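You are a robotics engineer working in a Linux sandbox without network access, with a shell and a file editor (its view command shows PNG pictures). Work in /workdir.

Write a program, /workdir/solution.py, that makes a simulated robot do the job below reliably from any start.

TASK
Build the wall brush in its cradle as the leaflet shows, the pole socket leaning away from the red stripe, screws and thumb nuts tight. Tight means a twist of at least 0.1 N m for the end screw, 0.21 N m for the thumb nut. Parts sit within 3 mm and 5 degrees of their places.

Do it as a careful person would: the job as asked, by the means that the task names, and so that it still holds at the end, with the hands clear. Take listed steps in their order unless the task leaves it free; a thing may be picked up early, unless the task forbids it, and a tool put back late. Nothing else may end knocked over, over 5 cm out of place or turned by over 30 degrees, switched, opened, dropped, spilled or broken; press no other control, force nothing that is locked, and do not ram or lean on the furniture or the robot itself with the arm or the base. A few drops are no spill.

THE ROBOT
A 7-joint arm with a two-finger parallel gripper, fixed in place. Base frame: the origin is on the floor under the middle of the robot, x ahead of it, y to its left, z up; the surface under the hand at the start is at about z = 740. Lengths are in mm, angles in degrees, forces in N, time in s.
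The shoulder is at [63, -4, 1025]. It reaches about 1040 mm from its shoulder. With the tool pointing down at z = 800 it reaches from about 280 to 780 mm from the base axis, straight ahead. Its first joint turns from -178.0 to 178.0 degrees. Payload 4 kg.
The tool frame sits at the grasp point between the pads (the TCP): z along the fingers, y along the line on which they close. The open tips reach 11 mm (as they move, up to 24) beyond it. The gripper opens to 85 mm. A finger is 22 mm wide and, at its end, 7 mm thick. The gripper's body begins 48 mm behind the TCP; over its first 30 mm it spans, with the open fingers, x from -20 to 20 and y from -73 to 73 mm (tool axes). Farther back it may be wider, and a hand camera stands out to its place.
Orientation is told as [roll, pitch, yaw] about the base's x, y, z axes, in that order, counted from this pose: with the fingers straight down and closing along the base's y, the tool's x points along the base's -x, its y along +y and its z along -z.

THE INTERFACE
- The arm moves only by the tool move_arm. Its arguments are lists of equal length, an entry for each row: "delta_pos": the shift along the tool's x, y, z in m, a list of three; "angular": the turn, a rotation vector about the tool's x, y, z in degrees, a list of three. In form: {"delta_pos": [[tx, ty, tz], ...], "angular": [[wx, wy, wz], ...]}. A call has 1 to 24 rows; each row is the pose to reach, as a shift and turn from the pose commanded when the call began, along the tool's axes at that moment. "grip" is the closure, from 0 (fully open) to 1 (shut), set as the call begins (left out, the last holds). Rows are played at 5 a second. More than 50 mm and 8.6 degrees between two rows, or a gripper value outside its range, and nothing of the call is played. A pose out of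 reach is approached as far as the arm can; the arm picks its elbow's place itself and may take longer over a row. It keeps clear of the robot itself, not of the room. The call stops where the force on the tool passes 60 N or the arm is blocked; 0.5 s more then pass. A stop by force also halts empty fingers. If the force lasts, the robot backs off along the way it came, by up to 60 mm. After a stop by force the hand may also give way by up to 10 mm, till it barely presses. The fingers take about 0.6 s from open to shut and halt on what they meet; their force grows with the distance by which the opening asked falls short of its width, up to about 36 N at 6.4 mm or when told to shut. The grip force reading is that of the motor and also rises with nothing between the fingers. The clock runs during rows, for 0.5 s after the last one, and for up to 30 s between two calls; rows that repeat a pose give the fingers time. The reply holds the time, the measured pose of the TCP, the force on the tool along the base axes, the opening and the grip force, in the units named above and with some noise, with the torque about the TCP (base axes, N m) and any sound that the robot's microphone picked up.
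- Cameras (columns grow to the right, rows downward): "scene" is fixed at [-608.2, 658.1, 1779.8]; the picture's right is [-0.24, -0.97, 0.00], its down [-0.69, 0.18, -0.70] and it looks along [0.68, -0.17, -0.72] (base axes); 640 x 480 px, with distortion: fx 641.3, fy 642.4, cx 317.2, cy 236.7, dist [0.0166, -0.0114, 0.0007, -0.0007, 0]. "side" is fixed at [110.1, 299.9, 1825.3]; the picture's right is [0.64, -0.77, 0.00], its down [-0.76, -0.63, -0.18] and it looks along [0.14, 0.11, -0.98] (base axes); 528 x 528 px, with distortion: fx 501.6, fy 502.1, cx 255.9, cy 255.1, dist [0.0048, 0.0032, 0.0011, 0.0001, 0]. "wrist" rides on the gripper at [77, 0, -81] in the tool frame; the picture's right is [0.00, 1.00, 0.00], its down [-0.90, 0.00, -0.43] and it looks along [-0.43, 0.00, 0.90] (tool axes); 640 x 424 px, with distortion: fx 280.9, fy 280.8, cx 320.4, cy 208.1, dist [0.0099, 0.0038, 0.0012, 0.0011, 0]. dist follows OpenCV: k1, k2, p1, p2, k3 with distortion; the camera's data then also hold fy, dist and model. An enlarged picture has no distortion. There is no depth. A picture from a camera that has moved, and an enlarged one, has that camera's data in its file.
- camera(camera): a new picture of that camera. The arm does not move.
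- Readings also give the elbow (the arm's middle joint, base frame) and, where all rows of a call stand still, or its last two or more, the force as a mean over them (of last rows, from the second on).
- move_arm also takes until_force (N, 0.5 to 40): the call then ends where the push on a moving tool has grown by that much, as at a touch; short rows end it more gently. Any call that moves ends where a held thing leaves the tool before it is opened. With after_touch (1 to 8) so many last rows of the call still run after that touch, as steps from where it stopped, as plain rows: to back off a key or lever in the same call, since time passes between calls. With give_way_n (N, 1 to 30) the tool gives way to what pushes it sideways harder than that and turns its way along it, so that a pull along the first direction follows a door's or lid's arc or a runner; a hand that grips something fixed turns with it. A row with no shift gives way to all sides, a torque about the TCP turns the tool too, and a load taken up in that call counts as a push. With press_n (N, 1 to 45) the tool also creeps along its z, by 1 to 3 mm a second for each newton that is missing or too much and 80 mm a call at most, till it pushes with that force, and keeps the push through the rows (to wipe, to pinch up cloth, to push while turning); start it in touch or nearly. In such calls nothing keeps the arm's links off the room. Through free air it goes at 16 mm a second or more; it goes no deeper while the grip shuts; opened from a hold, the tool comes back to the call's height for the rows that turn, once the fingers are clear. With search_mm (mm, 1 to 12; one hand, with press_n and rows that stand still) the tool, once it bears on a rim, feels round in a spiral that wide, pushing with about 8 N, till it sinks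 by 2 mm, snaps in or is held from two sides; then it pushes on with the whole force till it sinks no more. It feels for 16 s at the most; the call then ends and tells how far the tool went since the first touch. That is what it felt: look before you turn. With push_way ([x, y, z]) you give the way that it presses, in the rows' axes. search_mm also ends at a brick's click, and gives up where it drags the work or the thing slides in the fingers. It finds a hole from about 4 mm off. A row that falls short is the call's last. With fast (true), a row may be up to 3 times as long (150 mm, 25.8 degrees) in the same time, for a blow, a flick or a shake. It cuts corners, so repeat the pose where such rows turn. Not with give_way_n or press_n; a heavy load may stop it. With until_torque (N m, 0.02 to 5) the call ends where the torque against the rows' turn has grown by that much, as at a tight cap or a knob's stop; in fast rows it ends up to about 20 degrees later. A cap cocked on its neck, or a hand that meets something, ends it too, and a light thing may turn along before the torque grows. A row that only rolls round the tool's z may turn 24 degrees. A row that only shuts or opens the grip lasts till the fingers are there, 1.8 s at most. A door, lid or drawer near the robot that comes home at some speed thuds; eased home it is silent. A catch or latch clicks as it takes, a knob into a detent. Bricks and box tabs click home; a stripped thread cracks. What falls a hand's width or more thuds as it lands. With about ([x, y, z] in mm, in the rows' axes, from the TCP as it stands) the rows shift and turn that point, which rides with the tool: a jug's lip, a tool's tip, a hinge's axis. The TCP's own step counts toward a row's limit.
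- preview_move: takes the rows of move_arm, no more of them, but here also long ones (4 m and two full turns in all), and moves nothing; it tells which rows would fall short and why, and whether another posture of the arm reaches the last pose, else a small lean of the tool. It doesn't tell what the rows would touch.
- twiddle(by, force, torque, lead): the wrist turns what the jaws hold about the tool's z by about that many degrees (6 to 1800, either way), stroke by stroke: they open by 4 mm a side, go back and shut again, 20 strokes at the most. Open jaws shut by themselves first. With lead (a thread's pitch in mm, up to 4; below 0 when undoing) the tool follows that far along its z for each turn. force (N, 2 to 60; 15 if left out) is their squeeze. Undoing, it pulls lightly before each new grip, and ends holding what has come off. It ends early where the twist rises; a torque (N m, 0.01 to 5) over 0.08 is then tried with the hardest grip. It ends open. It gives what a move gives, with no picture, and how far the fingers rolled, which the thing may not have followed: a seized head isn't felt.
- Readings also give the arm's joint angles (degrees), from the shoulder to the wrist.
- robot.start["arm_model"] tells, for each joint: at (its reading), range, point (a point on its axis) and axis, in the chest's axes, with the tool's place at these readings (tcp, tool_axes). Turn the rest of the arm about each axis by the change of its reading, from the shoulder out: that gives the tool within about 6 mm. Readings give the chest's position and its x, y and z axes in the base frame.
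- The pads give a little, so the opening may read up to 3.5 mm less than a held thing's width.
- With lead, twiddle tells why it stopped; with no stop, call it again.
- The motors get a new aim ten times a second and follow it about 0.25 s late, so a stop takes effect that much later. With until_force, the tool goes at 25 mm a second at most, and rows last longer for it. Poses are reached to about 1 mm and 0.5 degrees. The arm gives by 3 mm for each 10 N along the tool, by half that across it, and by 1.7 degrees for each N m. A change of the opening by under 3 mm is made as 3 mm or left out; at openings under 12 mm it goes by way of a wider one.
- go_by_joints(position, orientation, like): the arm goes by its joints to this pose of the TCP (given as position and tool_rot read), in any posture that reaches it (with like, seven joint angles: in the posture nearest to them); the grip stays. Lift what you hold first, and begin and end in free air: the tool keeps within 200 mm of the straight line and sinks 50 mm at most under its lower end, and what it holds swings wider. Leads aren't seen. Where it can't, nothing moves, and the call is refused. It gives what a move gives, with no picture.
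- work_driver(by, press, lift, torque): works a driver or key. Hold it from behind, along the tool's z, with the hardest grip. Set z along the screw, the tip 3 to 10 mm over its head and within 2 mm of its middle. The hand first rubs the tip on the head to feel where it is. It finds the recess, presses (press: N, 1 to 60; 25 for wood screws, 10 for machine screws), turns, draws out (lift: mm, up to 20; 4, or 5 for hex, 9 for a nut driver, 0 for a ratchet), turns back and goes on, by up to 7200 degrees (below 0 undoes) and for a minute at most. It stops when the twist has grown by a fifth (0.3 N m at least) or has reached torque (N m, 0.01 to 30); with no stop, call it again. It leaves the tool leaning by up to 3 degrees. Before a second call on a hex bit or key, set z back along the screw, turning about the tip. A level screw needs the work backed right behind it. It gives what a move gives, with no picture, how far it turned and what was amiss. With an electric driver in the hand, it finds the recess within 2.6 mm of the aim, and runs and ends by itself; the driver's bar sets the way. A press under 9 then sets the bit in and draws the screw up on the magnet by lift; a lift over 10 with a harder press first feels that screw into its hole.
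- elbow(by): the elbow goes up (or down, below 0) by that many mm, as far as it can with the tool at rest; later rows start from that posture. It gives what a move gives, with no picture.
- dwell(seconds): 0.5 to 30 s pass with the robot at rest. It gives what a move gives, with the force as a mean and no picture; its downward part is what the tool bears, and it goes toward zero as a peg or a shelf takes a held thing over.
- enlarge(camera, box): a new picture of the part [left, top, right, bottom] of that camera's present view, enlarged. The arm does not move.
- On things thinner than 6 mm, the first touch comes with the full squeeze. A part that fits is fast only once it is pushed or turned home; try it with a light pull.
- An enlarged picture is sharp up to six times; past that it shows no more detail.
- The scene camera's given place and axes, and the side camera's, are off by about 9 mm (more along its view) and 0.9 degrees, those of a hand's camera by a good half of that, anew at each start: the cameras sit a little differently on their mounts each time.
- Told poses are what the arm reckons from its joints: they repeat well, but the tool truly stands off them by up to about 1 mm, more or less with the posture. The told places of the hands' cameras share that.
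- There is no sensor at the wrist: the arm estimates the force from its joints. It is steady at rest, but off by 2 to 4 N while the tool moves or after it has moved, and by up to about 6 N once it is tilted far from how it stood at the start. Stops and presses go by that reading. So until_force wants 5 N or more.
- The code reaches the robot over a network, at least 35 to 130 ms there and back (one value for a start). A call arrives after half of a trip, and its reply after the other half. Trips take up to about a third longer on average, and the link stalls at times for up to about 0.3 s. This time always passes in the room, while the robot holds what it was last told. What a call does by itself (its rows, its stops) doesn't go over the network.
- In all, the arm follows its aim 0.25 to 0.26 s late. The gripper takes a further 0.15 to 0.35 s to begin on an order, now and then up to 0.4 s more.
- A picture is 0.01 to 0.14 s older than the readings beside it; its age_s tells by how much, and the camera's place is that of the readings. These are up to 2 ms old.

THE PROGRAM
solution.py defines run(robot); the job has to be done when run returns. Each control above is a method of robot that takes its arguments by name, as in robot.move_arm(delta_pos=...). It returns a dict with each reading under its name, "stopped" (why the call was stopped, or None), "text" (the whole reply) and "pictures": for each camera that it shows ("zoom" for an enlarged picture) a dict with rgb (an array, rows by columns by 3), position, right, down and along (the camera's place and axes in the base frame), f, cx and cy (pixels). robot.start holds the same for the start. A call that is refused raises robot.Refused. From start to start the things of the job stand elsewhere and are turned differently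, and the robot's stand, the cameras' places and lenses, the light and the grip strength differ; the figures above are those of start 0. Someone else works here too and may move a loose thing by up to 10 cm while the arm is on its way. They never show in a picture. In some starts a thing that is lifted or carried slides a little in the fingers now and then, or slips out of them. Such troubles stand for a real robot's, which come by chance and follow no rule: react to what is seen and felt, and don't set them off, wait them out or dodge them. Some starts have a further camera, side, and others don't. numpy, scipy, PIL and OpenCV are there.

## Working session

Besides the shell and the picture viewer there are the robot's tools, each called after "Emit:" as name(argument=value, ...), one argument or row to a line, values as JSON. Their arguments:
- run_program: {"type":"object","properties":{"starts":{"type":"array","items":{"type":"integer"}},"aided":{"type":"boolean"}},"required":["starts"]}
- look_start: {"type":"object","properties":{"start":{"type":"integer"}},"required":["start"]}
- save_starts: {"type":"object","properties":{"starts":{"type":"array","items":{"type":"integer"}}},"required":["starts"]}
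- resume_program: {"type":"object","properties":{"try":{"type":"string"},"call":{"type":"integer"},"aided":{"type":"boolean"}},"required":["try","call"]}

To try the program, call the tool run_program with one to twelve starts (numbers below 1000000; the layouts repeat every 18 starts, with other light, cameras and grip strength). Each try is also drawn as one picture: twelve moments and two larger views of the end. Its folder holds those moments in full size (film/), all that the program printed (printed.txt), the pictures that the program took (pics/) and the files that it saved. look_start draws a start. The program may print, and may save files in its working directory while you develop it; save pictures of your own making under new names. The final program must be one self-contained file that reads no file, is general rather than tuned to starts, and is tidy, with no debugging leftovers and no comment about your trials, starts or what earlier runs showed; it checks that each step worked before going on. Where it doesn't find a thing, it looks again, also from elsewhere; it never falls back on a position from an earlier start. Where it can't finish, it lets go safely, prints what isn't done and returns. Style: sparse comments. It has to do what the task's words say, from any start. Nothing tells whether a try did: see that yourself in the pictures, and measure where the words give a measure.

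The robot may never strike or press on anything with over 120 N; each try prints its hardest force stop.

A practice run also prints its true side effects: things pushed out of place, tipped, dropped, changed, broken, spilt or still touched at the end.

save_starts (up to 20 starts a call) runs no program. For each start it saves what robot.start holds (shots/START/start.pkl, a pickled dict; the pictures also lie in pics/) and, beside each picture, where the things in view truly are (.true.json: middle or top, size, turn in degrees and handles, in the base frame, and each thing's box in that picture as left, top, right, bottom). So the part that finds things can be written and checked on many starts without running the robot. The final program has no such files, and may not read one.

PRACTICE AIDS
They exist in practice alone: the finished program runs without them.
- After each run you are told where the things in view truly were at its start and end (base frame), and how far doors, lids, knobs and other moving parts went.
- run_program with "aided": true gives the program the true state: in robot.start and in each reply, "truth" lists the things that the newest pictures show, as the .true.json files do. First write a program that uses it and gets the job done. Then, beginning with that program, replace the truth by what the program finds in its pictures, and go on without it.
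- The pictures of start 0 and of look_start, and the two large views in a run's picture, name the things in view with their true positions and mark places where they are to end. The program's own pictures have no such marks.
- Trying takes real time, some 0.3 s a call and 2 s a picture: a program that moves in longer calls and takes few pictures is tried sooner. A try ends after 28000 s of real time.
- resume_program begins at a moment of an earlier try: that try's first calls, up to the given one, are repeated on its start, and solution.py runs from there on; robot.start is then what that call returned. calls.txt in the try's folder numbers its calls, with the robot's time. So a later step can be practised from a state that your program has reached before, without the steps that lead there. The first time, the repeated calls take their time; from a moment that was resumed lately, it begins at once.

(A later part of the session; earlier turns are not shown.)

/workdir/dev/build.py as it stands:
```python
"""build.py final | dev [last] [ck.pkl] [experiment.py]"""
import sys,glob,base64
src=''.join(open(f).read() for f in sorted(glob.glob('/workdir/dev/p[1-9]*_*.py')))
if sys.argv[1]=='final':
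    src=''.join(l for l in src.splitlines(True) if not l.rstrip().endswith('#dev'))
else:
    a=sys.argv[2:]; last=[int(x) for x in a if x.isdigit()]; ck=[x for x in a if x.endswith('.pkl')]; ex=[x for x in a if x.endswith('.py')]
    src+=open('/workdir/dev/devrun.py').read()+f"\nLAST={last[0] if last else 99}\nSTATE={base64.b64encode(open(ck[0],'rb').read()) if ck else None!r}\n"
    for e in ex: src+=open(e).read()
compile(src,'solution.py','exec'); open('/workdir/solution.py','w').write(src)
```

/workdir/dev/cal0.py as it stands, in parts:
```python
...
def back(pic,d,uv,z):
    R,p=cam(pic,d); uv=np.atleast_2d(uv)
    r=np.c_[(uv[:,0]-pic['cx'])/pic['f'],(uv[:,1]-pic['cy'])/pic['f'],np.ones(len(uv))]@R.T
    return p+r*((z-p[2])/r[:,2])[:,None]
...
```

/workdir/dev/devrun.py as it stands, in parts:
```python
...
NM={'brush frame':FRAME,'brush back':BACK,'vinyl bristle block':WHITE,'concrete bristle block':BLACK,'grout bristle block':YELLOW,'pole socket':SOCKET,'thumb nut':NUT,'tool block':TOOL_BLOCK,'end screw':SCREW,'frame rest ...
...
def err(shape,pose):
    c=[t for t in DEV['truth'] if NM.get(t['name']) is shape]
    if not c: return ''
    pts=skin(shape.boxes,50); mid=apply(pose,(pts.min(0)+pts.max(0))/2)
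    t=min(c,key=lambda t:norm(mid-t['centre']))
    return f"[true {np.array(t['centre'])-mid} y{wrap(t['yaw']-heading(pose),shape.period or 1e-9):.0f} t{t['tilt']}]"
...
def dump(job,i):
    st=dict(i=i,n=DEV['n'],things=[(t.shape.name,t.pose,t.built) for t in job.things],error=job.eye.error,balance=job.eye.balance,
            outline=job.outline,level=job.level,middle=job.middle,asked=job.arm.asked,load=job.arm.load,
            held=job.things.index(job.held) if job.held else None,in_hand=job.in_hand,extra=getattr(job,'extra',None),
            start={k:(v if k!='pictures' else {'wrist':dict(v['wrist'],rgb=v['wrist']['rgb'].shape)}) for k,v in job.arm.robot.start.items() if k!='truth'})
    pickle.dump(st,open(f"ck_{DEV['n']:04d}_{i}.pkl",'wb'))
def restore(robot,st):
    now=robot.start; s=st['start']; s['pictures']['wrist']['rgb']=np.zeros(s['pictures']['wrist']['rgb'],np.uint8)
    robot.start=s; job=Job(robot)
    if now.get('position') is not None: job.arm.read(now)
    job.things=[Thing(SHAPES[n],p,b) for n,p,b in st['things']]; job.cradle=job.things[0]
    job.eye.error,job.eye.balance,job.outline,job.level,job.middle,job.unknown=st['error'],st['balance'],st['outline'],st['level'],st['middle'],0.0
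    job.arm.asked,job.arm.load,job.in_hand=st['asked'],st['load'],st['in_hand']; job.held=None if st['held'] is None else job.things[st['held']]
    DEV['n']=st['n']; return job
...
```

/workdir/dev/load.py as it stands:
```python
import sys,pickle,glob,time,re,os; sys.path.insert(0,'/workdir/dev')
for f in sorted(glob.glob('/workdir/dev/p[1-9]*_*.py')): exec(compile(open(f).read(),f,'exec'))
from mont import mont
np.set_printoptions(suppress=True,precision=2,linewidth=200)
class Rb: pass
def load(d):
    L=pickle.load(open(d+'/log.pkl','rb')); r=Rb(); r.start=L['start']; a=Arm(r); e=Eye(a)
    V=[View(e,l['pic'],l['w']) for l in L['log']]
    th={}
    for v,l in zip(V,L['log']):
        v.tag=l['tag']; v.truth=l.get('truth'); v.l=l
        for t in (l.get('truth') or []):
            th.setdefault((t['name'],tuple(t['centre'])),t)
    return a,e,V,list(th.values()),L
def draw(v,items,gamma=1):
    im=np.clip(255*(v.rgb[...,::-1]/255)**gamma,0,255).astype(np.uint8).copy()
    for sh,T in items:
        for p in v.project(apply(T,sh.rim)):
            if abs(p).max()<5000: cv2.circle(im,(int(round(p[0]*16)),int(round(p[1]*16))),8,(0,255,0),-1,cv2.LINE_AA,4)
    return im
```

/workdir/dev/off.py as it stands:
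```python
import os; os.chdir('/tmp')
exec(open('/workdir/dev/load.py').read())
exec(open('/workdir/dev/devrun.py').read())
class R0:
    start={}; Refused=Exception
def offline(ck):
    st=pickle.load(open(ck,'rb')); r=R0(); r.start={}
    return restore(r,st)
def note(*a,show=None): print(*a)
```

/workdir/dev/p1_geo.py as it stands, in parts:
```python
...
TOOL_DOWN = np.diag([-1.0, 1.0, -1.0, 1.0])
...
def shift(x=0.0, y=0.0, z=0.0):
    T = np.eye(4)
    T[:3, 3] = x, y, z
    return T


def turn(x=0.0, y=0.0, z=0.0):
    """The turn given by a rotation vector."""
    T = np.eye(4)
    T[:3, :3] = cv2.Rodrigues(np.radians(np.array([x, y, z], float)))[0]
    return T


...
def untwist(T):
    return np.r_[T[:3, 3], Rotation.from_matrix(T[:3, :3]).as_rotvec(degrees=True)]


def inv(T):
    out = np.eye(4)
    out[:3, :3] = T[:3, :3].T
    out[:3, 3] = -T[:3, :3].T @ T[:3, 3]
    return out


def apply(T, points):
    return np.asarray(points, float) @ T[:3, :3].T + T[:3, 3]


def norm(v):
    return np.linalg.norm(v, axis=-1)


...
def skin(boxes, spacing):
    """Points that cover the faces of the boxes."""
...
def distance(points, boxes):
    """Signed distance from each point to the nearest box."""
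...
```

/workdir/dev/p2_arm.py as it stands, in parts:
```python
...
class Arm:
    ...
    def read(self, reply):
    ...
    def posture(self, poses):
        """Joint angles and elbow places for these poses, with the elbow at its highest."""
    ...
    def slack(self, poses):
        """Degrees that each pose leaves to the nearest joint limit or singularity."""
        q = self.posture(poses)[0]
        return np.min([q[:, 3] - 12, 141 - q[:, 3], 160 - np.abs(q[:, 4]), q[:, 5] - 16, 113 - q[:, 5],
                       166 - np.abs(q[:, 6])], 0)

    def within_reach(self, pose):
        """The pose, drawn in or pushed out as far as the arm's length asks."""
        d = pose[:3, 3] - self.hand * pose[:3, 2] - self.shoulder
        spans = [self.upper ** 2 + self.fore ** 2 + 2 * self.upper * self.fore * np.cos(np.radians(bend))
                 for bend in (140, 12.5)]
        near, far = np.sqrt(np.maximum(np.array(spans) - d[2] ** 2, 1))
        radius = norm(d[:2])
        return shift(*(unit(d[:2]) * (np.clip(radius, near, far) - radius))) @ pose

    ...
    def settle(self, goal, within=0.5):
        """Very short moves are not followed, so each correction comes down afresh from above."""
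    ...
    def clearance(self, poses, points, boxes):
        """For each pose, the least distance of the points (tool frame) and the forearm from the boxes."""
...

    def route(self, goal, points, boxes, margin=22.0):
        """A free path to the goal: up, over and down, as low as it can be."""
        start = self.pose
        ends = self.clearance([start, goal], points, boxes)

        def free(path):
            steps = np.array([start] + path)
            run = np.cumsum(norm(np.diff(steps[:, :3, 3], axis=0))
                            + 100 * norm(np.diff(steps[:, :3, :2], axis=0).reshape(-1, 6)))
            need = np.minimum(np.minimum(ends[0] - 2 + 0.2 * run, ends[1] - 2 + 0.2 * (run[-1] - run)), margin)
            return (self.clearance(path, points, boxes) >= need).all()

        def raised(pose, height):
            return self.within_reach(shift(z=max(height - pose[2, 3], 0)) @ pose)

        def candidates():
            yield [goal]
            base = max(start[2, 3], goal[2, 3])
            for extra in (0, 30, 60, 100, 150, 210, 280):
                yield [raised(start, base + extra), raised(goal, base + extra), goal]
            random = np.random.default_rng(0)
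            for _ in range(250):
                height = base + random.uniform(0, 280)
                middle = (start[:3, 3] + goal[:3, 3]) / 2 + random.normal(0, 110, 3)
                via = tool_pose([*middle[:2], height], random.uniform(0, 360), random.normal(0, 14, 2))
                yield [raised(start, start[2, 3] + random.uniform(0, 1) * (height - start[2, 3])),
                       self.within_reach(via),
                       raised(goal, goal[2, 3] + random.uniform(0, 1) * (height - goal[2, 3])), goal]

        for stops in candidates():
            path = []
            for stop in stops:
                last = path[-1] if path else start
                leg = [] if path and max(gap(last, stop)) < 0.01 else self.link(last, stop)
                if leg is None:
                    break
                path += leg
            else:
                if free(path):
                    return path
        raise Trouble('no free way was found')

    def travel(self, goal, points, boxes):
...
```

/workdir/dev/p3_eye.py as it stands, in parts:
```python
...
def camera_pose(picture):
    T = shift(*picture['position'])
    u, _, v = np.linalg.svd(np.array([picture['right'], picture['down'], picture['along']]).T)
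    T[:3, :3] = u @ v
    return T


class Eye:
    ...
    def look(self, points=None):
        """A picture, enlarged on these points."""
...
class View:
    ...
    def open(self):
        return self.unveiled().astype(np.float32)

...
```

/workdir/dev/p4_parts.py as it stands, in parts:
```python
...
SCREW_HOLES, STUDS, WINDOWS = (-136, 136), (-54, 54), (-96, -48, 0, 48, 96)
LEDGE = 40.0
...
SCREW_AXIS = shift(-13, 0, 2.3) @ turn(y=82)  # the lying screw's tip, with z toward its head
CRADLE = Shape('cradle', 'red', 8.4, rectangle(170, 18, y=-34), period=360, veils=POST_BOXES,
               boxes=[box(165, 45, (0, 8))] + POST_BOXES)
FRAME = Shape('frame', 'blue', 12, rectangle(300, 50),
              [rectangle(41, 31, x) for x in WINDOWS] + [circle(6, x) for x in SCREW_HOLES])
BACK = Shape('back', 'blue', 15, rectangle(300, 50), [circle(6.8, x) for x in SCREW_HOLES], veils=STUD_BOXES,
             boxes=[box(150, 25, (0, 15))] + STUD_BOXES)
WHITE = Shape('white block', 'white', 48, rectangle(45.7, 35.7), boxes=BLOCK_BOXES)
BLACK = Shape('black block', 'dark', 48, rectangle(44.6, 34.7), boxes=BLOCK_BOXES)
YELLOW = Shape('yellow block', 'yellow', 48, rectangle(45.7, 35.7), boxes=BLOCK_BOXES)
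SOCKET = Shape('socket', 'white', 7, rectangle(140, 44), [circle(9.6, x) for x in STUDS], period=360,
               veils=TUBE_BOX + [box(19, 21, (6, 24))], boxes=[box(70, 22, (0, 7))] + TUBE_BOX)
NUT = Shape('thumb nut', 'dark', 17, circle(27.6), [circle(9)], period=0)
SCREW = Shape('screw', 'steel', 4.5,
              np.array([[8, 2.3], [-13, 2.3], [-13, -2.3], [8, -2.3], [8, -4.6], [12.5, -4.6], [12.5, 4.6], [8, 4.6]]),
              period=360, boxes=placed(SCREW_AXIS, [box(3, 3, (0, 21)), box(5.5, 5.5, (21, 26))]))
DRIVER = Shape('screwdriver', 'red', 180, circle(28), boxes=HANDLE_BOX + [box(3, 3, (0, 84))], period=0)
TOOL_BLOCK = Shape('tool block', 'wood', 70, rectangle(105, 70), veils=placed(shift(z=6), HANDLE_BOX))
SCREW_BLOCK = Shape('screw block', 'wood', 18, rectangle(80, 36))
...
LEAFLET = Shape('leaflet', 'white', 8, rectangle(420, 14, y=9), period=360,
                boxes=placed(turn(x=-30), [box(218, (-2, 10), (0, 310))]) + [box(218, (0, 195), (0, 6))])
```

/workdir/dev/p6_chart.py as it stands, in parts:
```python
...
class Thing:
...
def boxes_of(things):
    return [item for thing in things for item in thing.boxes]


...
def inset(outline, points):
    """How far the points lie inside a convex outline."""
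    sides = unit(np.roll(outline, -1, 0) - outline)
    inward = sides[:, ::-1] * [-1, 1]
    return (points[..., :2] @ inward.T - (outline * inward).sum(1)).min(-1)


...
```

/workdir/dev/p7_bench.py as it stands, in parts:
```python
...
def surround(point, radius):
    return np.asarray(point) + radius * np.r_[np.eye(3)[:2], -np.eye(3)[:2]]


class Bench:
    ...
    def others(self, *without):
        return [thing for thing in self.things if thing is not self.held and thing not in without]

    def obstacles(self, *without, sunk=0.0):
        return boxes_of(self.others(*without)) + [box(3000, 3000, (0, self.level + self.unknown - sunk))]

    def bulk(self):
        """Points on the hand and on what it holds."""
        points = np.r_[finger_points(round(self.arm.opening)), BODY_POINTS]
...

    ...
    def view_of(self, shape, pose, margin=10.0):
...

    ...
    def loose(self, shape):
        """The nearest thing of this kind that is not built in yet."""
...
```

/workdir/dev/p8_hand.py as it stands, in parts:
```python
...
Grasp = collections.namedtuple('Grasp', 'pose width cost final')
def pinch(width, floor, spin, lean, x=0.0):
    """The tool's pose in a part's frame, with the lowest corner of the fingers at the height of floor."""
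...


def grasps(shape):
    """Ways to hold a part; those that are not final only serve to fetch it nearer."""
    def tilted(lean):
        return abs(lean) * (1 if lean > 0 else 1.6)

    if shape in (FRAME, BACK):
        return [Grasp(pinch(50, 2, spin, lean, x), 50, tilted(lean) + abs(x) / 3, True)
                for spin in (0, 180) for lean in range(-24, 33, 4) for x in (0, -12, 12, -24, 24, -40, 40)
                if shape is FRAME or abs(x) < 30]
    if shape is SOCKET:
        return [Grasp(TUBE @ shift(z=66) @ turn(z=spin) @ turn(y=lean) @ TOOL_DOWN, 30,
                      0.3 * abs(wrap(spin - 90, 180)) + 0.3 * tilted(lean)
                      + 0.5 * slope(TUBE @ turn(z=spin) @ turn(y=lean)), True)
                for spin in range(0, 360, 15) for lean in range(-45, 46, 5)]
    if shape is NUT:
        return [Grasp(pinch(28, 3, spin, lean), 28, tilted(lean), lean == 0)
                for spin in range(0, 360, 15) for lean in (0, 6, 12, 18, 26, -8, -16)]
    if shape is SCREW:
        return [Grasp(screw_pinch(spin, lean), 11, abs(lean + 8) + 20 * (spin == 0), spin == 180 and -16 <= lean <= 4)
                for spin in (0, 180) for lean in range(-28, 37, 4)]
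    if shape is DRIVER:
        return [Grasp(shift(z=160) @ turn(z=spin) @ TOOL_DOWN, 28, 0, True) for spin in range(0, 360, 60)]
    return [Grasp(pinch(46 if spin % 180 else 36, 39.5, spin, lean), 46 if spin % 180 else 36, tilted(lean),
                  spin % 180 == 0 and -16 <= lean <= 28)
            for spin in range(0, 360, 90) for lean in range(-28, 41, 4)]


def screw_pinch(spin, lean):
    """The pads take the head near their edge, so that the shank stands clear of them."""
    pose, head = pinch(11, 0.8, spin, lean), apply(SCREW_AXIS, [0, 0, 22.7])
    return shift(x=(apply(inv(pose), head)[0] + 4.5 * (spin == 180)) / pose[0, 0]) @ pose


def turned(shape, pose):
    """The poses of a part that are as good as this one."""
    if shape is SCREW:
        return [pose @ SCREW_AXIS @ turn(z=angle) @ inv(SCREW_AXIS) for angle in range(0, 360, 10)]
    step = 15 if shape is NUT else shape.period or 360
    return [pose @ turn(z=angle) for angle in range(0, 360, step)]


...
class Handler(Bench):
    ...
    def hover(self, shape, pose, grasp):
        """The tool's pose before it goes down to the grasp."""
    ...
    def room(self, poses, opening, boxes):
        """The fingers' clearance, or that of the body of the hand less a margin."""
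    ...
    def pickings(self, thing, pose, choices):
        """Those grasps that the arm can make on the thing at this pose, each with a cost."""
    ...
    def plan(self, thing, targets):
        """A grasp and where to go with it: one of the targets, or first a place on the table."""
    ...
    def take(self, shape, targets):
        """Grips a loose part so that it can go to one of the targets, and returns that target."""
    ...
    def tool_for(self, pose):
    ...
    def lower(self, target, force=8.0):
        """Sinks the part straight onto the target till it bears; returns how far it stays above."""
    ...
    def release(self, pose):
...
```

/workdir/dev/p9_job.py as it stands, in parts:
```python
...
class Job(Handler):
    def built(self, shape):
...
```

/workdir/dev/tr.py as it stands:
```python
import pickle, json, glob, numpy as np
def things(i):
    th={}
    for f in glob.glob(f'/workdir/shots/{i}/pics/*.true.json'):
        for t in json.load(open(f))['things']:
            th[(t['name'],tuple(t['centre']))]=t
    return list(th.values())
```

```bash
cd /workdir && cat > dev/lay.py <<'EOF'
# synthetic jobs from the saved starts (planning tests only)
exec(open('/workdir/dev/off.py').read())
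from tr import things as true_things
import json
def layout(i,rng=None):
    s=pickle.load(open(f'/workdir/shots/{i}/start.pkl','rb')); r=R0(); r.start=s; job=Job(r)
    sc=s['pictures']['scene']; rgb=sc['rgb'].astype(float); cam=camera_pose(sc)
    T=true_things(i); th=[]
    lf=[t for t in T if t['name']=='leaflet']
    m=(rgb[...,0]>2.0*rgb[...,1])&(rgb[...,0]>50)
    lab,n=ndimage.label(m,np.ones((3,3))); best=None
    for k in range(1,n+1):
        rows,cols=np.nonzero(lab==k)
        if len(rows)<30: continue
        rays=np.c_[cols-sc['cx'],rows-sc['cy'],np.full(len(rows),sc['f'])]@cam[:3,:3].T
        p=cam[:3,3]+rays*((748-cam[2,3])/rays[:,2:]); 
        if norm(p.mean(0)[:2])>900: continue
        (cx,cy),(w,h),a=cv2.minAreaRect(p[:,:2].astype(np.float32))
        if w<h: w,h,a=h,w,a+90
        sco=abs(w-170)+abs(h-18)
        if best is None or sco<best[0]: best=(sco,cx,cy,a)
    return job,T,best
if __name__=='__main__':
  for i in range(18):
    job,T,b=layout(i)
    print(i,np.round(b) if b else b,[(t['name'],t['centre'][:2],t['yaw']) for t in T if t['name'] in('leaflet','frame rest','tool block','screw block')],job.arm.shoulder)
EOF
python3 dev/lay.py
```

```text
0 [ 14. 730.  14. 152.] [('screw block', [481.0, 269.0], -45.0), ('frame rest', [237.0, 378.0], -45.0), ('tool block', [557.0, 123.0], 51.0)] [  60.     0.  1024.6]
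1 [  9. 377. 376. 135.] [('tool block', [592.0, 47.0], 26.0), ('screw block', [552.0, 198.0], -45.0), ('frame rest', [284.0, 291.0], -50.0)] [  60.2   -0.2 1024.7]
2 [  1. 456. 380. 136.] [('frame rest', [375.0, 327.0], -46.0)] [  60.2    0.  1024.8]
3 [  1. 430. 375. 135.] [('frame rest', [399.0, 253.0], -42.0)] [  60.1    0.  1024.7]
4 [  4. 453. 379. 135.] [('tool block', [658.0, 28.0], 65.0), ('screw block', [622.0, 198.0], -45.0), ('frame rest', [378.0, 308.0], -45.0)] [  59.8   -0.1 1024.7]
5 [  4. 454. 447. 136.] [('frame rest', [354.0, 387.0], -32.0), ('screw block', [622.0, 269.0], -45.0), ('tool block', [675.0, 147.0], 67.0)] [  60.2    0.  1024.7]
6 [ 17. 370. 426. 134.] [('frame rest', [272.0, 343.0], -45.0)] [  60.1   -0.1 1024.8]
7 [  4. 460. 288. 135.] [('frame rest', [378.0, 237.0], -45.0), ('screw block', [622.0, 127.0], -45.0), ('tool block', [708.0, 12.0], 66.0)] [  60.     0.  1024.9]
8 [  5. 338. 395. 135.] [('screw block', [516.0, 233.0], -45.0), ('frame rest', [272.0, 343.0], -45.0), ('tool block', [614.0, 80.0], 18.0)] [  60.     0.1 1024.7]
9 [ 73. 386. 441. 136.] [('frame rest', [343.0, 343.0], -45.0)] [  60.1    0.1 1024.9]
10 [  8. 383. 437. 136.] [('tool block', [643.0, 187.0], 39.0), ('screw block', [552.0, 269.0], -45.0)] [  59.9    0.  1024.8]
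11 [ 80. 531. 204. 115.] [('frame rest', [237.0, 378.0], -45.0), ('screw block', [481.0, 269.0], -45.0), ('tool block', [554.0, 133.0], 24.0)] [  59.9    0.1 1024.9]
12 [  4. 378. 345. 135.] [('tool block', [663.0, 18.0], 75.0), ('screw block', [587.0, 163.0], -45.0), ('frame rest', [398.0, 221.0], -41.0)] [  60.1   -0.1 1024.8]
13 [  4. 447. 287. 136.] [('frame rest', [386.0, 250.0], -40.0)] [  60.     0.1 1024.7]
14 [ 67. 403. 372. 137.] [('screw block', [587.0, 163.0], -45.0), ('frame rest', [343.0, 272.0], -45.0), ('tool block', [710.0, 33.0], 24.0)] [  60.1    0.1 1024.7]
15 [  3. 457. 377. 135.] [('frame rest', [378.0, 308.0], -45.0), ('screw block', [622.0, 198.0], -45.0)] [  60.    -0.1 1024.8]
16 [  1. 303. 437. 135.] [('frame rest', [237.0, 378.0], -45.0)] [  59.9   -0.1 1024.6]
17 [  3. 428. 198.  90.] [('frame rest', [330.0, 231.0], -90.0)] [  60.1    0.1 1024.8]
```

```bash
cd /workdir && cat > dev/lay.py <<'EOF'
# synthetic jobs from the saved starts (planning tests only)
exec(open('/workdir/dev/off.py').read())
from tr import things as true_things
STRIPE=[(304,446),(375,375),(456,380),(430,375),(445,375),(445,446),(370,426),(445,304),(339,410),(386,441),(375,446),(304,446),(410,340),(447,287),(410,340),(445,375),(303,437),(430,199)]
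def layout(i,rng=None,jig=0):
    s=pickle.load(open(f'/workdir/shots/{i}/start.pkl','rb')); r=R0(); r.start=s; job=Job(r)
    rng=rng or np.random.default_rng(i)
    C=shift(*STRIPE[i],740)@turn(z=-90 if i==17 else -45)@shift(y=34)
    job.cradle=Thing(CRADLE,C,True); job.unknown=0; job.things=[job.cradle,Thing(LEAFLET,C@shift(-40,228))]
    job.outline=apply(C,[[560,-200,0],[560,450,0],[-560,450,0],[-560,-200,0]])[:,:2]
    T=true_things(i); names=[t['name'] for t in T]
    for t in T:
        sh=NM.get(t['name'])
        if sh in(None,LEAFLET,DRIVER): continue
        P=shift(*t['centre'][:2],740)@turn(z=rng.uniform(0,360) if sh is SCREW else t['yaw'])
        if sh is SOCKET: P=P@shift(y=-15)
        if sh is FRAME: P=shift(z=12)@P
        job.things.append(Thing(sh,P))
    if 'screw block' not in names: job.things.append(Thing(SCREW_BLOCK,C@shift(250,-34)))
    if 'tool block' not in names:
        for k in range(200):
            P=C@shift(rng.uniform(340,420),rng.uniform(-80,80))@turn(z=rng.uniform(60,120))
            if distance(apply(P,skin(TOOL_BLOCK.boxes,20)),boxes_of(job.things)).min()>15: break
        job.things.append(Thing(TOOL_BLOCK,P))
    job.things.append(Thing(DRIVER,[t for t in job.things if t.shape is TOOL_BLOCK][0].pose@shift(z=6)))
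    if jig:
      for t in job.things:
        if t.shape in (SCREW,NUT,SOCKET,WHITE,BLACK,YELLOW):
          for k in range(50):
            P=shift(*rng.uniform(-jig,jig,2))@t.pose@turn(z=rng.uniform(0,360))
            c=apply(P,skin(t.shape.boxes,12))
            if distance(c,boxes_of(job.others(t))).min()>20 and inset(job.outline,c).min()>0 and 245<norm((P[:3,3]-job.arm.shoulder)[:2])<860: t.pose=P; break
    return job
def assemble(job):
    F=job.cradle.pose@shift(z=LEDGE); xs={WHITE:[-96,96],BLACK:[-48,48],YELLOW:[0]}
    for t in job.things:
        if t.shape is FRAME: t.pose,t.built=F,True
        if t.shape is BACK: t.pose,t.built=F@shift(z=12),True
        if t.shape in xs: t.pose,t.built=F@shift(xs[t.shape].pop(),0,-26),True
if __name__=='__main__':
  for i in range(18):
    job=layout(i); C=inv(job.cradle.pose)
    print(i,int(norm((job.cradle.place-job.arm.shoulder)[:2])),[(t.shape.name[:6],*apply(C,t.place)[:2].astype(int).tolist()) for t in job.things if t.shape in(SCREW,NUT,SOCKET,TOOL_BLOCK)],set(t['tilt'] for t in true_things(i) if t['name']=='end screw'))
EOF
python3 dev/lay.py
```

```text
0 541 [('socket', 408, 76), ('screw', 149, -79), ('thumb ', 243, -107), ('screw', 316, -67), ('thumb ', 270, -165), ('tool b', 407, -83)] {82}
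1 523 [('socket', 222, 172), ('screw', -60, -65), ('thumb ', 255, -128), ('screw', 55, -63), ('thumb ', 243, 57), ('tool b', 385, -112)] {82}
2 582 [('socket', 273, 177), ('screw', 54, 191), ('thumb ', 10, -202), ('screw', 185, -176), ('thumb ', 190, -106), ('tool b', 405, -65)] {82}
3 560 [('socket', 328, 236), ('screw', 52, -79), ('thumb ', 283, -92), ('screw', 306, 57), ('thumb ', 234, 111), ('tool b', 404, 13)] {82}
4 571 [('socket', 283, 205), ('screw', 215, -178), ('thumb ', -14, -190), ('screw', 338, 67), ('thumb ', 104, -198), ('tool b', 395, -128)] {82}
5 622 [('socket', 234, 194), ('screw', 190, -116), ('thumb ', 261, -158), ('screw', 125, -172), ('thumb ', 245, -96), ('tool b', 374, -82)] {82}
6 560 [('socket', 267, 71), ('screw', 351, -176), ('thumb ', -56, -226), ('screw', 287, -158), ('thumb ', 183, -118), ('tool b', 369, -20)] {82}
7 524 [('socket', 320, 111), ('screw', 166, 165), ('thumb ', 187, -174), ('screw', 251, -143), ('thumb ', 218, 75), ('tool b', 392, -54)] {82}
8 529 [('socket', 256, 88), ('screw', -67, 176), ('thumb ', 279, -101), ('screw', 369, -188), ('thumb ', -36, -67), ('tool b', 427, -72)] {82}
9 581 [('socket', 378, 148), ('screw', 307, 52), ('thumb ', 272, -129), ('screw', 314, -135), ('thumb ', 200, -96), ('tool b', 396, -32)] {82}
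10 579 [('socket', 311, 239), ('screw', 245, -177), ('thumb ', 386, -138), ('screw', 167, -180), ('thumb ', 234, -122), ('tool b', 372, -27)] {82}
11 541 [('socket', 300, 76), ('screw', 149, 202), ('thumb ', 205, 20), ('screw', 439, 19), ('thumb ', 212, -149), ('tool b', 398, -78)] {82}
12 521 [('socket', 223, 235), ('screw', 275, 100), ('thumb ', 287, -142), ('screw', 445, 16), ('thumb ', 212, 64), ('tool b', 406, -82)] {82}
13 515 [('socket', 343, 71), ('screw', 189, -124), ('thumb ', 247, 141), ('screw', 333, -62), ('thumb ', 33, -186), ('tool b', 405, -66)] {82}
14 521 [('socket', 293, 148), ('screw', 171, 72), ('thumb ', 239, 51), ('screw', 150, -167), ('thumb ', 290, -174), ('tool b', 429, -38)] {82}
15 571 [('socket', 199, 107), ('screw', -70, 77), ('thumb ', 97, 69), ('screw', 380, 118), ('thumb ', 266, -137), ('tool b', 367, -72)] {82}
16 532 [('socket', 300, 89), ('screw', 274, -123), ('thumb ', 360, 33), ('screw', 188, -171), ('thumb ', 231, 208), ('tool b', 395, -55)] {82}
17 450 [('socket', 233, 142), ('screw', 281, -165), ('thumb ', 376, 142), ('screw', 436, -86), ('thumb ', 183, -125), ('tool b', 384, -21)] {82}
```

```bash
cd /workdir && python3 - <<'EOF'
import re
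s=open('dev/p2_arm.py').read()
s=s.replace("""        return np.min([q[:, 3] - 12, 141 - q[:, 3], 160 - np.abs(q[:, 4]), q[:, 5] - 16, 113 - q[:, 5],
                       166 - np.abs(q[:, 6])], 0)""","""        return np.min([q[:, 3] - 12, 2 * (144 - q[:, 3]), 160 - np.abs(q[:, 4]), 113 - q[:, 5],
                       q[:, 5] - 3 - np.minimum(np.abs(q[:, 4]) / 4, 13), 166 - np.abs(q[:, 6])], 0)""")
s=s.replace("for bend in (140, 12.5)]","for bend in (143, 12.5)]")
open('dev/p2_arm.py','w').write(s)
EOF
cat > /tmp/t2.py <<'EOF'
__name__='x'
exec(open('/workdir/dev/lay.py').read())
def sp(lean,s):
    pose, head = pinch(11, 0.8, 180, lean), apply(SCREW_AXIS, [0, 0, 22.7])
    return shift(x=(apply(inv(pose), head)[0] -(11-s)) / pose[0, 0]) @ pose
for th,s,depth in [(0,15.5,10),(8,15.5,10),(16,11,9),(24,7.5,8),(32,6,8),(40,5,8),(48,4.3,8)]:
    g=Grasp(sp(-th,s),11,0,True); ins=[]; pk=[]
    for i in range(18):
        job=layout(i); assemble(job); arm=job.arm; back=job.built(BACK)[0]
        for x in SCREW_HOLES:
            tools=np.array([t@g.pose for t in turned(SCREW,back.pose@shift(x,0,15-depth)@inv(SCREW_AXIS))])
            sl=np.minimum(arm.slack(tools),arm.slack(shift(z=45)@tools))
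            ok=[sl[k] for k in np.flatnonzero(sl>2) if job.room([tools[k]],20,job.obstacles(back))>8]
            ins.append((len(ok),max(ok,default=-1)))
        for t in job.things:
          if t.shape is SCREW:
            for yaw in range(0,360,45):
                pk.append(len(job.pickings(t,t.pose@turn(z=yaw),[g])))
    ins=np.array(ins)
    print(th,apply(inv(g.pose)@SCREW_AXIS,[[0,0,22.7]]),'ins n',np.percentile(ins[:,0],[0,10,50]),'slack',np.percentile(ins[:,1],[0,10,50]),'pick',np.mean(pk))
EOF
time python3 /tmp/t2.py
```

```text
0 [[-4.5  0.  19.5]] ins n [0.  0.  2.5] slack [-1. -1. 13.] pick 0.5868055555555556
8 [[-4.5  0.  21.7]] ins n [0. 1. 4.] slack [-1.   4.4 16.6] pick 0.5451388888888888
16 [[ 0.  -0.  22.5]] ins n [1.  2.5 5. ] slack [ 9.3 10.9 20.6] pick 0.4444444444444444
24 [[ 3.5 -0.  22.4]] ins n [6.  8.  9.5] slack [12.1 24.  27.7] pick 0.4270833333333333
32 [[ 5.  -0.  22.5]] ins n [ 7.  9. 10.] slack [14.4 27.2 32.7] pick 0.4027777777777778
40 [[ 6.  -0.  22.3]] ins n [ 8.  8. 10.] slack [18.5 32.2 38.7] pick 0.2569444444444444
48 [[ 6.7 -0.  22. ]] ins n [17.  18.5 22. ] slack [26.5 39.7 44.8] pick 0.0
real	0m28.733s
user	0m28.703s
sys	0m0.204s
```

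```bash
cd /workdir && python3 - <<'EOF'
s=open('dev/p8_hand.py').read()
a=s.index("    if shape is SCREW:\n        return [Grasp(screw_pinch"); b=s.index("    if shape is DRIVER:\n        return [Grasp")
s=s[:a]+"""    if shape is SCREW:
        return [screw_pinch(spin, lean) for spin in range(0, 360, 90) for lean in range(-36, 37, 4)]
"""+s[b:]
a=s.index("def screw_pinch"); b=s.index("def turned")
s=s[:a]+'''def screw_pinch(spin, lean):
    """By the head, or else end to end; the more the pads lean, the nearer their low corner takes it."""
    width, along = (26, 13) if spin % 180 else (11, 22.7)
    pose, point = pinch(width, 0.6, spin, lean), apply(SCREW_AXIS, [0, 0, along])
    corner = -np.sign(lean) * max(11 - 3 / max(abs(np.sin(np.radians(lean))), 0.1), 0)
    level = pose[:3, 0] * [1, 1, 0]
    pose = shift(*level * (apply(inv(pose), point)[0] - corner) / (level @ level)) @ pose
    final = spin == 180 and -32 <= lean <= -8
    return Grasp(pose, width, abs(lean + 20) if final else abs(lean) + 25 * (width > 11), final)


'''+s[b:]
open('dev/p8_hand.py','w').write(s)
EOF
cat > dev/e2.py <<'EOF'

def experiment(job):
    arm=job.arm; eye=job.eye; back=job.built(BACK)[0]
    job.check_hold=lambda: job.view_of(SCREW,arm.pose@job.in_hand,6)
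    log=[]
    for x in (136,-136):
        hole=back.pose@shift(x,0,15)
        target=job.take(SCREW,turned(SCREW,hole@shift(z=-7)@inv(SCREW_AXIS)))
        note('target',untwist(inv(back.pose)@job.tool_for(target)),arm.posture(job.tool_for(target))[0])
        job.travel(job.tool_for(shift(z=35)@target))
        job.extra=(target,hole); dump(job,90)
        for h in (35,20,12):
            arm.settle(job.tool_for(shift(z=h)@target))
            for pts in (surround(hole[:3,3],45),np.r_[surround(hole[:3,3],8),surround((arm.pose@job.in_hand)[:3,3],16)]):
                v=eye.look(pts); log.append((arm.reply['pictures']['zoom'],arm.opening,arm.reply.get('truth'),job.in_hand,hole))
            note('h',h,err(SCREW,arm.pose@job.in_hand),untwist(inv(hole)@arm.pose@job.in_hand@SCREW_AXIS))
        pickle.dump(log,open('log.pkl','wb'))
        left=job.lower(shift(z=-3)@target); note('left',left)
        job.view_of(SCREW,arm.pose@job.in_hand,10)
        t=job.release(hole@shift(z=-15)@inv(SCREW_AXIS)); t.built=True
        job.view_of(SCREW,t.pose,10); note('after',err(SCREW,t.pose))
    dump(job,99)
EOF
python3 dev/build.py dev runs/010_start17/ck_0283_8.pkl dev/e2.py && cat > /tmp/t1.py <<'EOF'
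exec(open('/workdir/dev/off.py').read())
job=offline('/workdir/runs/010_start17/ck_0283_8.pkl'); arm=job.arm
back=job.built(BACK)[0]
hole=back.pose@shift(136,0,15)
targets=turned(SCREW,hole@shift(z=-7)@inv(SCREW_AXIS))
for th in job.things:
  if th.shape is SCREW:
    t0=time.time(); g,t,d=job.plan(th,targets); print(untwist(g.pose@TOOL_DOWN),g.width,untwist(t),d,time.time()-t0)
EOF
python3 /tmp/t1.py
```

```text
plan screw None
[ 9.5  0.  24.8  0.   0.   0. ] 11 [ 544.6 -260.3  740.     0.     0.    20. ] False 7.912677526473999
plan screw None
[  9.5  -0.   24.8   0.    0.  180. ] 11 [ 544.6 -260.3  740.     0.     0.     0. ] False 7.492254018783569
```

Emit:
resume_program(
  try="010_start17",
  call=283,
  aided=true,
)

```text
start 17: the program crashed; ended at 475 s after 1 calls; force stops 0; side effects: none; picture: runs/012_start17/film.png
truly, at the start (base frame, mm): brush frame middle [319.0, 313.0, 758.0], turned 83.0 degrees; vinyl bristle block middle [389.0, 504.0, 764.0], turned 14.0 degrees; concrete bristle block middle [292.0, 554.0, 764.0], turned 68.0 degrees; grout bristle block middle [585.0, 607.0, 764.0], turned -78.0 degrees; concrete bristle block middle [463.0, 668.0, 764.0], turned -104.0 degrees; vinyl bristle block middle [500.0, 481.0, 764.0], turned -46.0 degrees; brush back middle [590.0, 382.0, 758.0], turned -95.0 degrees; pole socket middle [594.0, -43.0, 788.0], turned 123.0 degrees; end screw middle [299.0, -82.0, 744.0], turned 160.0 degrees; thumb nut middle [606.0, -177.0, 749.0], turned 130.0 degrees; end screw middle [378.0, -237.0, 744.0], turned -130.0 degrees; thumb nut middle [339.0, 16.0, 749.0], turned -8.0 degrees; frame rest middle [330.0, 231.0, 746.0], turned -90.0 degrees
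truly, at the end (base frame, mm): brush frame middle [464.0, 199.0, 786.0], turned -90.0 degrees; brush back middle [464.0, 199.0, 810.0], turned 90.0 degrees; pole socket middle [594.0, -43.0, 788.0], turned 123.0 degrees; end screw middle [299.0, -82.0, 744.0], turned 160.0 degrees; thumb nut middle [606.0, -177.0, 749.0], turned 130.0 degrees; end screw middle [378.0, -237.0, 744.0], turned -130.0 degrees; thumb nut middle [339.0, 16.0, 749.0], turned -8.0 degrees; frame rest middle [330.0, 231.0, 746.0], turned -90.0 degrees; screw block middle [430.0, -50.0, 749.0], turned -90.0 degrees; cross screwdriver middle [427.0, -151.0, 841.0], turned 3.0 degrees; leaflet middle [792.0, 242.0, 873.0], turned -90.0 degrees; tool block middle [428.0, -151.0, 775.0], turned 3.0 degrees
Traceback (most recent call last):
  File "solution.py", line 1416, in run
    if 'experiment' in globals(): return experiment(job)
                                         ~~~~~~~~~~^^^^^
  File "solution.py", line 1434, in experiment
    target=job.take(SCREW,turned(SCREW,hole@shift(z=-7)@inv(SCREW_AXIS)))
  File "solution.py", line 1185, in take
    self.travel(self.hover(shape, thing.pose, grasp))
    ~~~~~~~~~~~^^^^^^^^^^^^^^^^^^^^^^^^^^^^^^^^^^^^^^
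  File "solution.py", line 887, in travel
    self.arm.travel(goal, self.bulk(), self.obstacles())
    ~~~~~~~~~~~~~~~^^^^^^^^^^^^^^^^^^^^^^^^^^^^^^^^^^^^^
  File "solution.py", line 372, in travel
    path = self.route(goal, points, boxes)
  File "solution.py", line 368, in route
    raise Trouble('no free way was found')
<run_path>.Trouble: no free way was found
```

```bash
cd /workdir && tail -2 runs/010_start17/moves.txt; cat runs/012_start17/notes.txt runs/012_start17/moves.txt; python3 - <<'EOF'
s=open('/workdir/dev/devrun.py').read()
s=s.replace("extra=getattr(job,'extra',None),","extra=getattr(job,'extra',None),reply={k:v for k,v in job.arm.reply.items() if k not in('pictures','truth')},")
s=s.replace("    if now.get('position') is not None: job.arm.read(now)\n","    job.arm.read(now if now.get('position') is not None else st.get('reply',{})); job.extra=st.get('extra')\n")
open('/workdir/dev/devrun.py','w').write(s)
EOF
```

```text
281 move_arm 4 [  0.   0. -30.] [0. 0. 0.] -> [463.8, 199.0, 842.7] [0.1, 0.2, -89.6] F[0.0, 0.1, -1.1] M[-0.01, -0.1, 0.09] w62.3 q[13.8, 34.7, -18.0, 102.1, 14.1, 45.2, 51.6] 
282 move_arm 6 [ -39.4   -5.2 -125.8] [-1.3 14.1  4.1] -> [459.1, 158.9, 968.2] [0.7, 14.3, -93.6] F[0.8, 1.9, -1.2] M[-0.21, 0.11, -0.07] w62.3 q[-9.7, 20.3, -28.7, 101.8, -4.3, 54.5, 71.6] 
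283 plan screw None
284 move_arm 5 [0. 0. 0.] [0. 0. 0.] -> [459.2, 159.0, 967.7] [0.7, 14.3, -93.6] F[0.7, 1.8, -1.1] M[-0.21, 0.09, -0.09] w27.5 q[-9.7, 20.3, -28.7, 101.8, -4.3, 54.6, 71.6] 
```

```bash
cd /workdir && cat > /tmp/t1.py <<'EOF'
exec(open('/workdir/dev/off.py').read())
job=offline('/workdir/runs/010_start17/ck_0283_8.pkl'); arm=job.arm
arm.read({'position':[459.2, 159.0, 967.7],'tool_rot':[0.7, 14.3, -93.6],'gripper_width':27.5,'contact_force':[0,0,0],'joint angles':[0]*7,'elbow':[0,0,0]})
back=job.built(BACK)[0]
th=job.loose(SCREW)
for g in grasps(SCREW):
    h=job.hover(SCREW,th.pose,g)
    if arm.slack([h,th.pose@g.pose]).min()>2: print(g.width,untwist(g.pose@TOOL_DOWN),arm.slack([h,th.pose@g.pose]),arm.posture(h)[0],arm.clearance(h,job.bulk(),job.obstacles()),job.room([th.pose@g.pose],27,job.obstacles(th,sunk=10)))
g=[g for g in grasps(SCREW) if abs(untwist(g.pose@TOOL_DOWN)[5])>179.9 and abs(g.pose[2,2])>.9999][0]
h=job.hover(SCREW,th.pose,g)
print(arm.posture(arm.pose)[0])
for e in (0,30,60,100,150,210,280):
    r=arm.within_reach(shift(z=e)@h); print(e,r[:3,3],arm.posture(r)[0],arm.slack(r),arm.clearance(r,job.bulk(),job.obstacles()))
EOF
python3 /tmp/t1.py
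```

```text
26 [ -0.   -8.8  26.3  28.2 -28.2  86.8] [20.2 14.8] [[-63.7  36.9   0.  133.9 -45.6  41.9 -11.1]] [32.5] 10.64856
26 [ -0.   -7.7  26.6  25.1 -25.1  87.4] [16.4 11.3] [[-60.3  33.9   0.  135.8 -46.2  38.4 -14.1]] [32.5] 10.651123
26 [ -0.   -6.8  26.7  22.  -22.   88. ] [13.1  8.2] [[-56.4  31.1   0.  137.5 -46.3  34.8 -17.8]] [32.6] 10.653442
26 [ -0.   -6.1  26.8  18.8 -18.8  88.6] [10.3  5.7] [[-52.2  28.5   0.  138.9 -45.7  31.3 -22.7]] [32.8] 10.655457
26 [ -0.   -5.8  26.7  15.7 -15.7  89. ] [8.1 3.6] [[-47.5  26.2   0.  140.  -43.8  27.7 -28.9]] [33.] 10.657166
26 [ 0.   4.7 26.1 -9.4  9.4 89.6] [13.3  3.5] [[  -2.6   24.3    0.   137.4   25.6   25.8 -139.1]] [32.7] 10.659973
26 [  0.    6.3  26.4 -12.6  12.6  89.4] [16.8  6.6] [[   2.    26.1    0.   135.6   28.8   29.7 -146.5]] [33.2] 10.6588745
26 [  0.    5.8  26.7 -15.7  15.7  89. ] [13.9  2.8] [[   5.8   28.1    0.   133.8   31.    33.5 -152.1]] [33.] 10.65741
11 [ 17.6  -0.   26.6  55.6  -0.  171.2] [44.7 52.4] [[-23.3  46.1   0.  101.5  -3.   68.3  -2.7]] [-14.6] -33.945206
11 [ 16.6  -0.   27.   49.6  -0.  173. ] [49.6 51.7] [[-23.1  42.9   0.  105.6  -2.9  63.4  -2.9]] [-12.4] -35.795654
11 [ 15.8  -0.   27.1  43.5  -0.  174.7] [54.6 46.6] [[-22.8  39.7   0.  109.8  -2.9  58.4  -3.1]] [-11.] -34.98352
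11 [ 15.2  -0.   27.2  37.4  -0.  176.1] [49.7 41.3] [[-22.5  36.7   0.  113.9  -2.8  53.4  -3.3]] [-9.5] -25.954712
11 [ 15.   -0.   27.1  31.3  -0.  177.3] [44.5 35.9] [[-22.2  33.8   0.  117.9  -2.7  48.2  -3.7]] [-13.7] -17.161987
11 [ 15.5  -0.   26.9  25.1  -0.  178.2] [39.3 30.4] [[-21.8  31.1   0.  121.8  -2.5  42.9  -4.1]] [-12.8] -17.500244
11 [ 14.   -0.   26.6  18.8  -0.  179. ] [33.7 24.4] [[-21.4  28.5   0.  126.2  -2.3  37.3  -4.7]] [-13.8] -15.184906
11 [ 12.4  -0.   26.1  12.6  -0.  179.6] [26.9 18.1] [[-20.8  26.1   0.  130.6  -1.9  31.3  -5.5]] [-8.1] -8.094879
11 [ 10.9  -0.   25.5   6.3  -0.  179.9] [18.1 11.5] [[-20.2  23.9   0.  134.9  -1.3  25.1  -6.7]] [1.9] -0.56347656
11 [  9.5  -0.   24.8   0.    0.  180. ] [9.3 4.7] [[-19.4  22.2   0.  139.4  -0.   18.5  -8.6]] [12.5] 7.4980783
26 [  0.    8.8  26.3 -28.2 -28.2 -86.8] [37.8 28.9] [[ 18.   38.9   0.  124.6  32.8  49.   15.2]] [32.5] 9.9272585
26 [  0.    7.7  26.6 -25.1 -25.1 -87.4] [33.8 24.6] [[ 15.4  35.9   0.  127.1  32.9  45.2  17.4]] [32.5] 10.651245
26 [  0.    6.8  26.7 -22.  -22.  -88. ] [29.  20.2] [[ 12.6  33.1   0.  129.5  32.7  41.3  20.1]] [32.6] 10.653564
26 [  0.    6.1  26.8 -18.8 -18.8 -88.6] [24.5 15.9] [[  9.4  30.5   0.  131.7  32.2  37.4  23.5]] [32.8] 10.65564
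26 [  0.    5.8  26.7 -15.7 -15.7 -89. ] [20.4 11.6] [[  5.8  28.1   0.  133.8  31.   33.5  27.9]] [33.] 10.65741
26 [  0.    6.3  26.4 -12.6 -12.6 -89.4] [16.8  7.5] [[  2.   26.1   0.  135.6  28.8  29.7  33.5]] [33.2] 10.6588745
26 [  0.    4.7  26.1  -9.4  -9.4 -89.6] [13.3  3.5] [[ -2.6  24.3   0.  137.4  25.6  25.8  40.9]] [32.7] 10.659973
[[ 12.   17.6   0.  102.6 -16.4  56.3  83.1]]
0 [303.8 -85.6 806.8] [[-19.4  22.2   0.  139.4  -0.   18.5  -8.6]] [9.3] [12.5]
30 [303.8 -85.6 836.8] [[-19.4  16.5   0.  137.3  -0.   26.2  -8.6]] [13.4] [12.5]
60 [303.8 -85.6 866.8] [[-19.4  11.4   0.  134.7  -0.   33.9  -8.6]] [18.5] [12.8]
100 [303.8 -85.6 906.8] [[-19.4   5.6   0.  130.7  -0.   43.7  -8.6]] [26.6] [44.6]
150 [303.8 -85.6 956.8] [[-19.4  -0.   -0.  124.8  -0.   55.2  -8.6]] [38.5] [45.]
210 [ 303.8  -85.6 1016.8] [[-19.4  -4.5  -0.  116.6  -0.   68.   -8.6]] [45.] [45.]
280 [ 303.8  -85.6 1086.8] [[-19.4  -7.2  -0.  105.6  -0.   81.6  -8.6]] [31.4] [45.]
```

```bash
cd /workdir && python3 - <<'EOF'
s=open('dev/p2_arm.py').read()
s=s.replace("def route(self, goal, points, boxes, margin=22.0):","def route(self, goal, points, boxes):")
s=s.replace("        def free(path):\n","        def free(path, margin):\n")
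s=s.replace("""            yield [goal]
            base = max(start[2, 3], goal[2, 3])
            for extra in (0, 30, 60, 100, 150, 210, 280):
                yield [raised(start, base + extra), raised(goal, base + extra), goal]
            random = np.random.default_rng(0)
            for _ in range(250):
""","""            yield 22, [goal]
            base = max(start[2, 3], goal[2, 3])
            for margin, extra in itertools.product((22, 10), (0, 30, 60, 100, 150, 210, 280)):
                yield margin, [raised(start, base + extra), raised(goal, base + extra), goal]
            random = np.random.default_rng(0)
            for margin in np.linspace(22, 4, 300):
""")
s=s.replace("""                yield [raised(start, start[2, 3] + random.uniform(0, 1) * (height - start[2, 3])),
                       self.within_reach(via),
                       raised(goal, goal[2, 3] + random.uniform(0, 1) * (height - goal[2, 3])), goal]

        for stops in candidates():""","""                yield margin, [raised(start, random.uniform(start[2, 3], height)), self.within_reach(via),
                               raised(goal, random.uniform(goal[2, 3], height)), goal]

        for margin, stops in candidates():""")
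s=s.replace("if free(path):","if free(path, margin):")
open('dev/p2_arm.py','w').write(s)
EOF
python3 dev/build.py dev runs/010_start17/ck_0283_8.pkl dev/e2.py
```

```text
(no output)
```

Emit:
resume_program(
  try="010_start17",
  call=283,
  aided=true,
)

```text
start 17: the program ran to its end; ended at 687 s after 127 calls; force stops 0; side effects: none; picture: runs/013_start17/film.png
truly, at the start (base frame, mm): brush frame middle [319.0, 313.0, 758.0], turned 83.0 degrees; vinyl bristle block middle [389.0, 504.0, 764.0], turned 14.0 degrees; concrete bristle block middle [292.0, 554.0, 764.0], turned 68.0 degrees; grout bristle block middle [585.0, 607.0, 764.0], turned -78.0 degrees; concrete bristle block middle [463.0, 668.0, 764.0], turned -104.0 degrees; vinyl bristle block middle [500.0, 481.0, 764.0], turned -46.0 degrees; brush back middle [590.0, 382.0, 758.0], turned -95.0 degrees; pole socket middle [594.0, -43.0, 788.0], turned 123.0 degrees; end screw middle [299.0, -82.0, 744.0], turned 160.0 degrees; thumb nut middle [606.0, -177.0, 749.0], turned 130.0 degrees; end screw middle [378.0, -237.0, 744.0], turned -130.0 degrees; thumb nut middle [339.0, 16.0, 749.0], turned -8.0 degrees; frame rest middle [330.0, 231.0, 746.0], turned -90.0 degrees
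truly, at the end (base frame, mm): brush frame middle [464.0, 199.0, 786.0], turned -90.0 degrees; brush back middle [464.0, 200.0, 810.0], turned 90.0 degrees; pole socket middle [594.0, -43.0, 788.0], turned 123.0 degrees; end screw middle [464.0, 335.0, 803.0], turned 124.0 degrees; thumb nut middle [606.0, -177.0, 749.0], turned 130.0 degrees; end screw middle [464.0, 63.0, 803.0], turned 97.0 degrees; thumb nut middle [339.0, 16.0, 749.0], turned -8.0 degrees; frame rest middle [330.0, 231.0, 746.0], turned -90.0 degrees; leaflet middle [792.0, 242.0, 873.0], turned -90.0 degrees; screw block middle [430.0, -50.0, 749.0], turned -90.0 degrees
```

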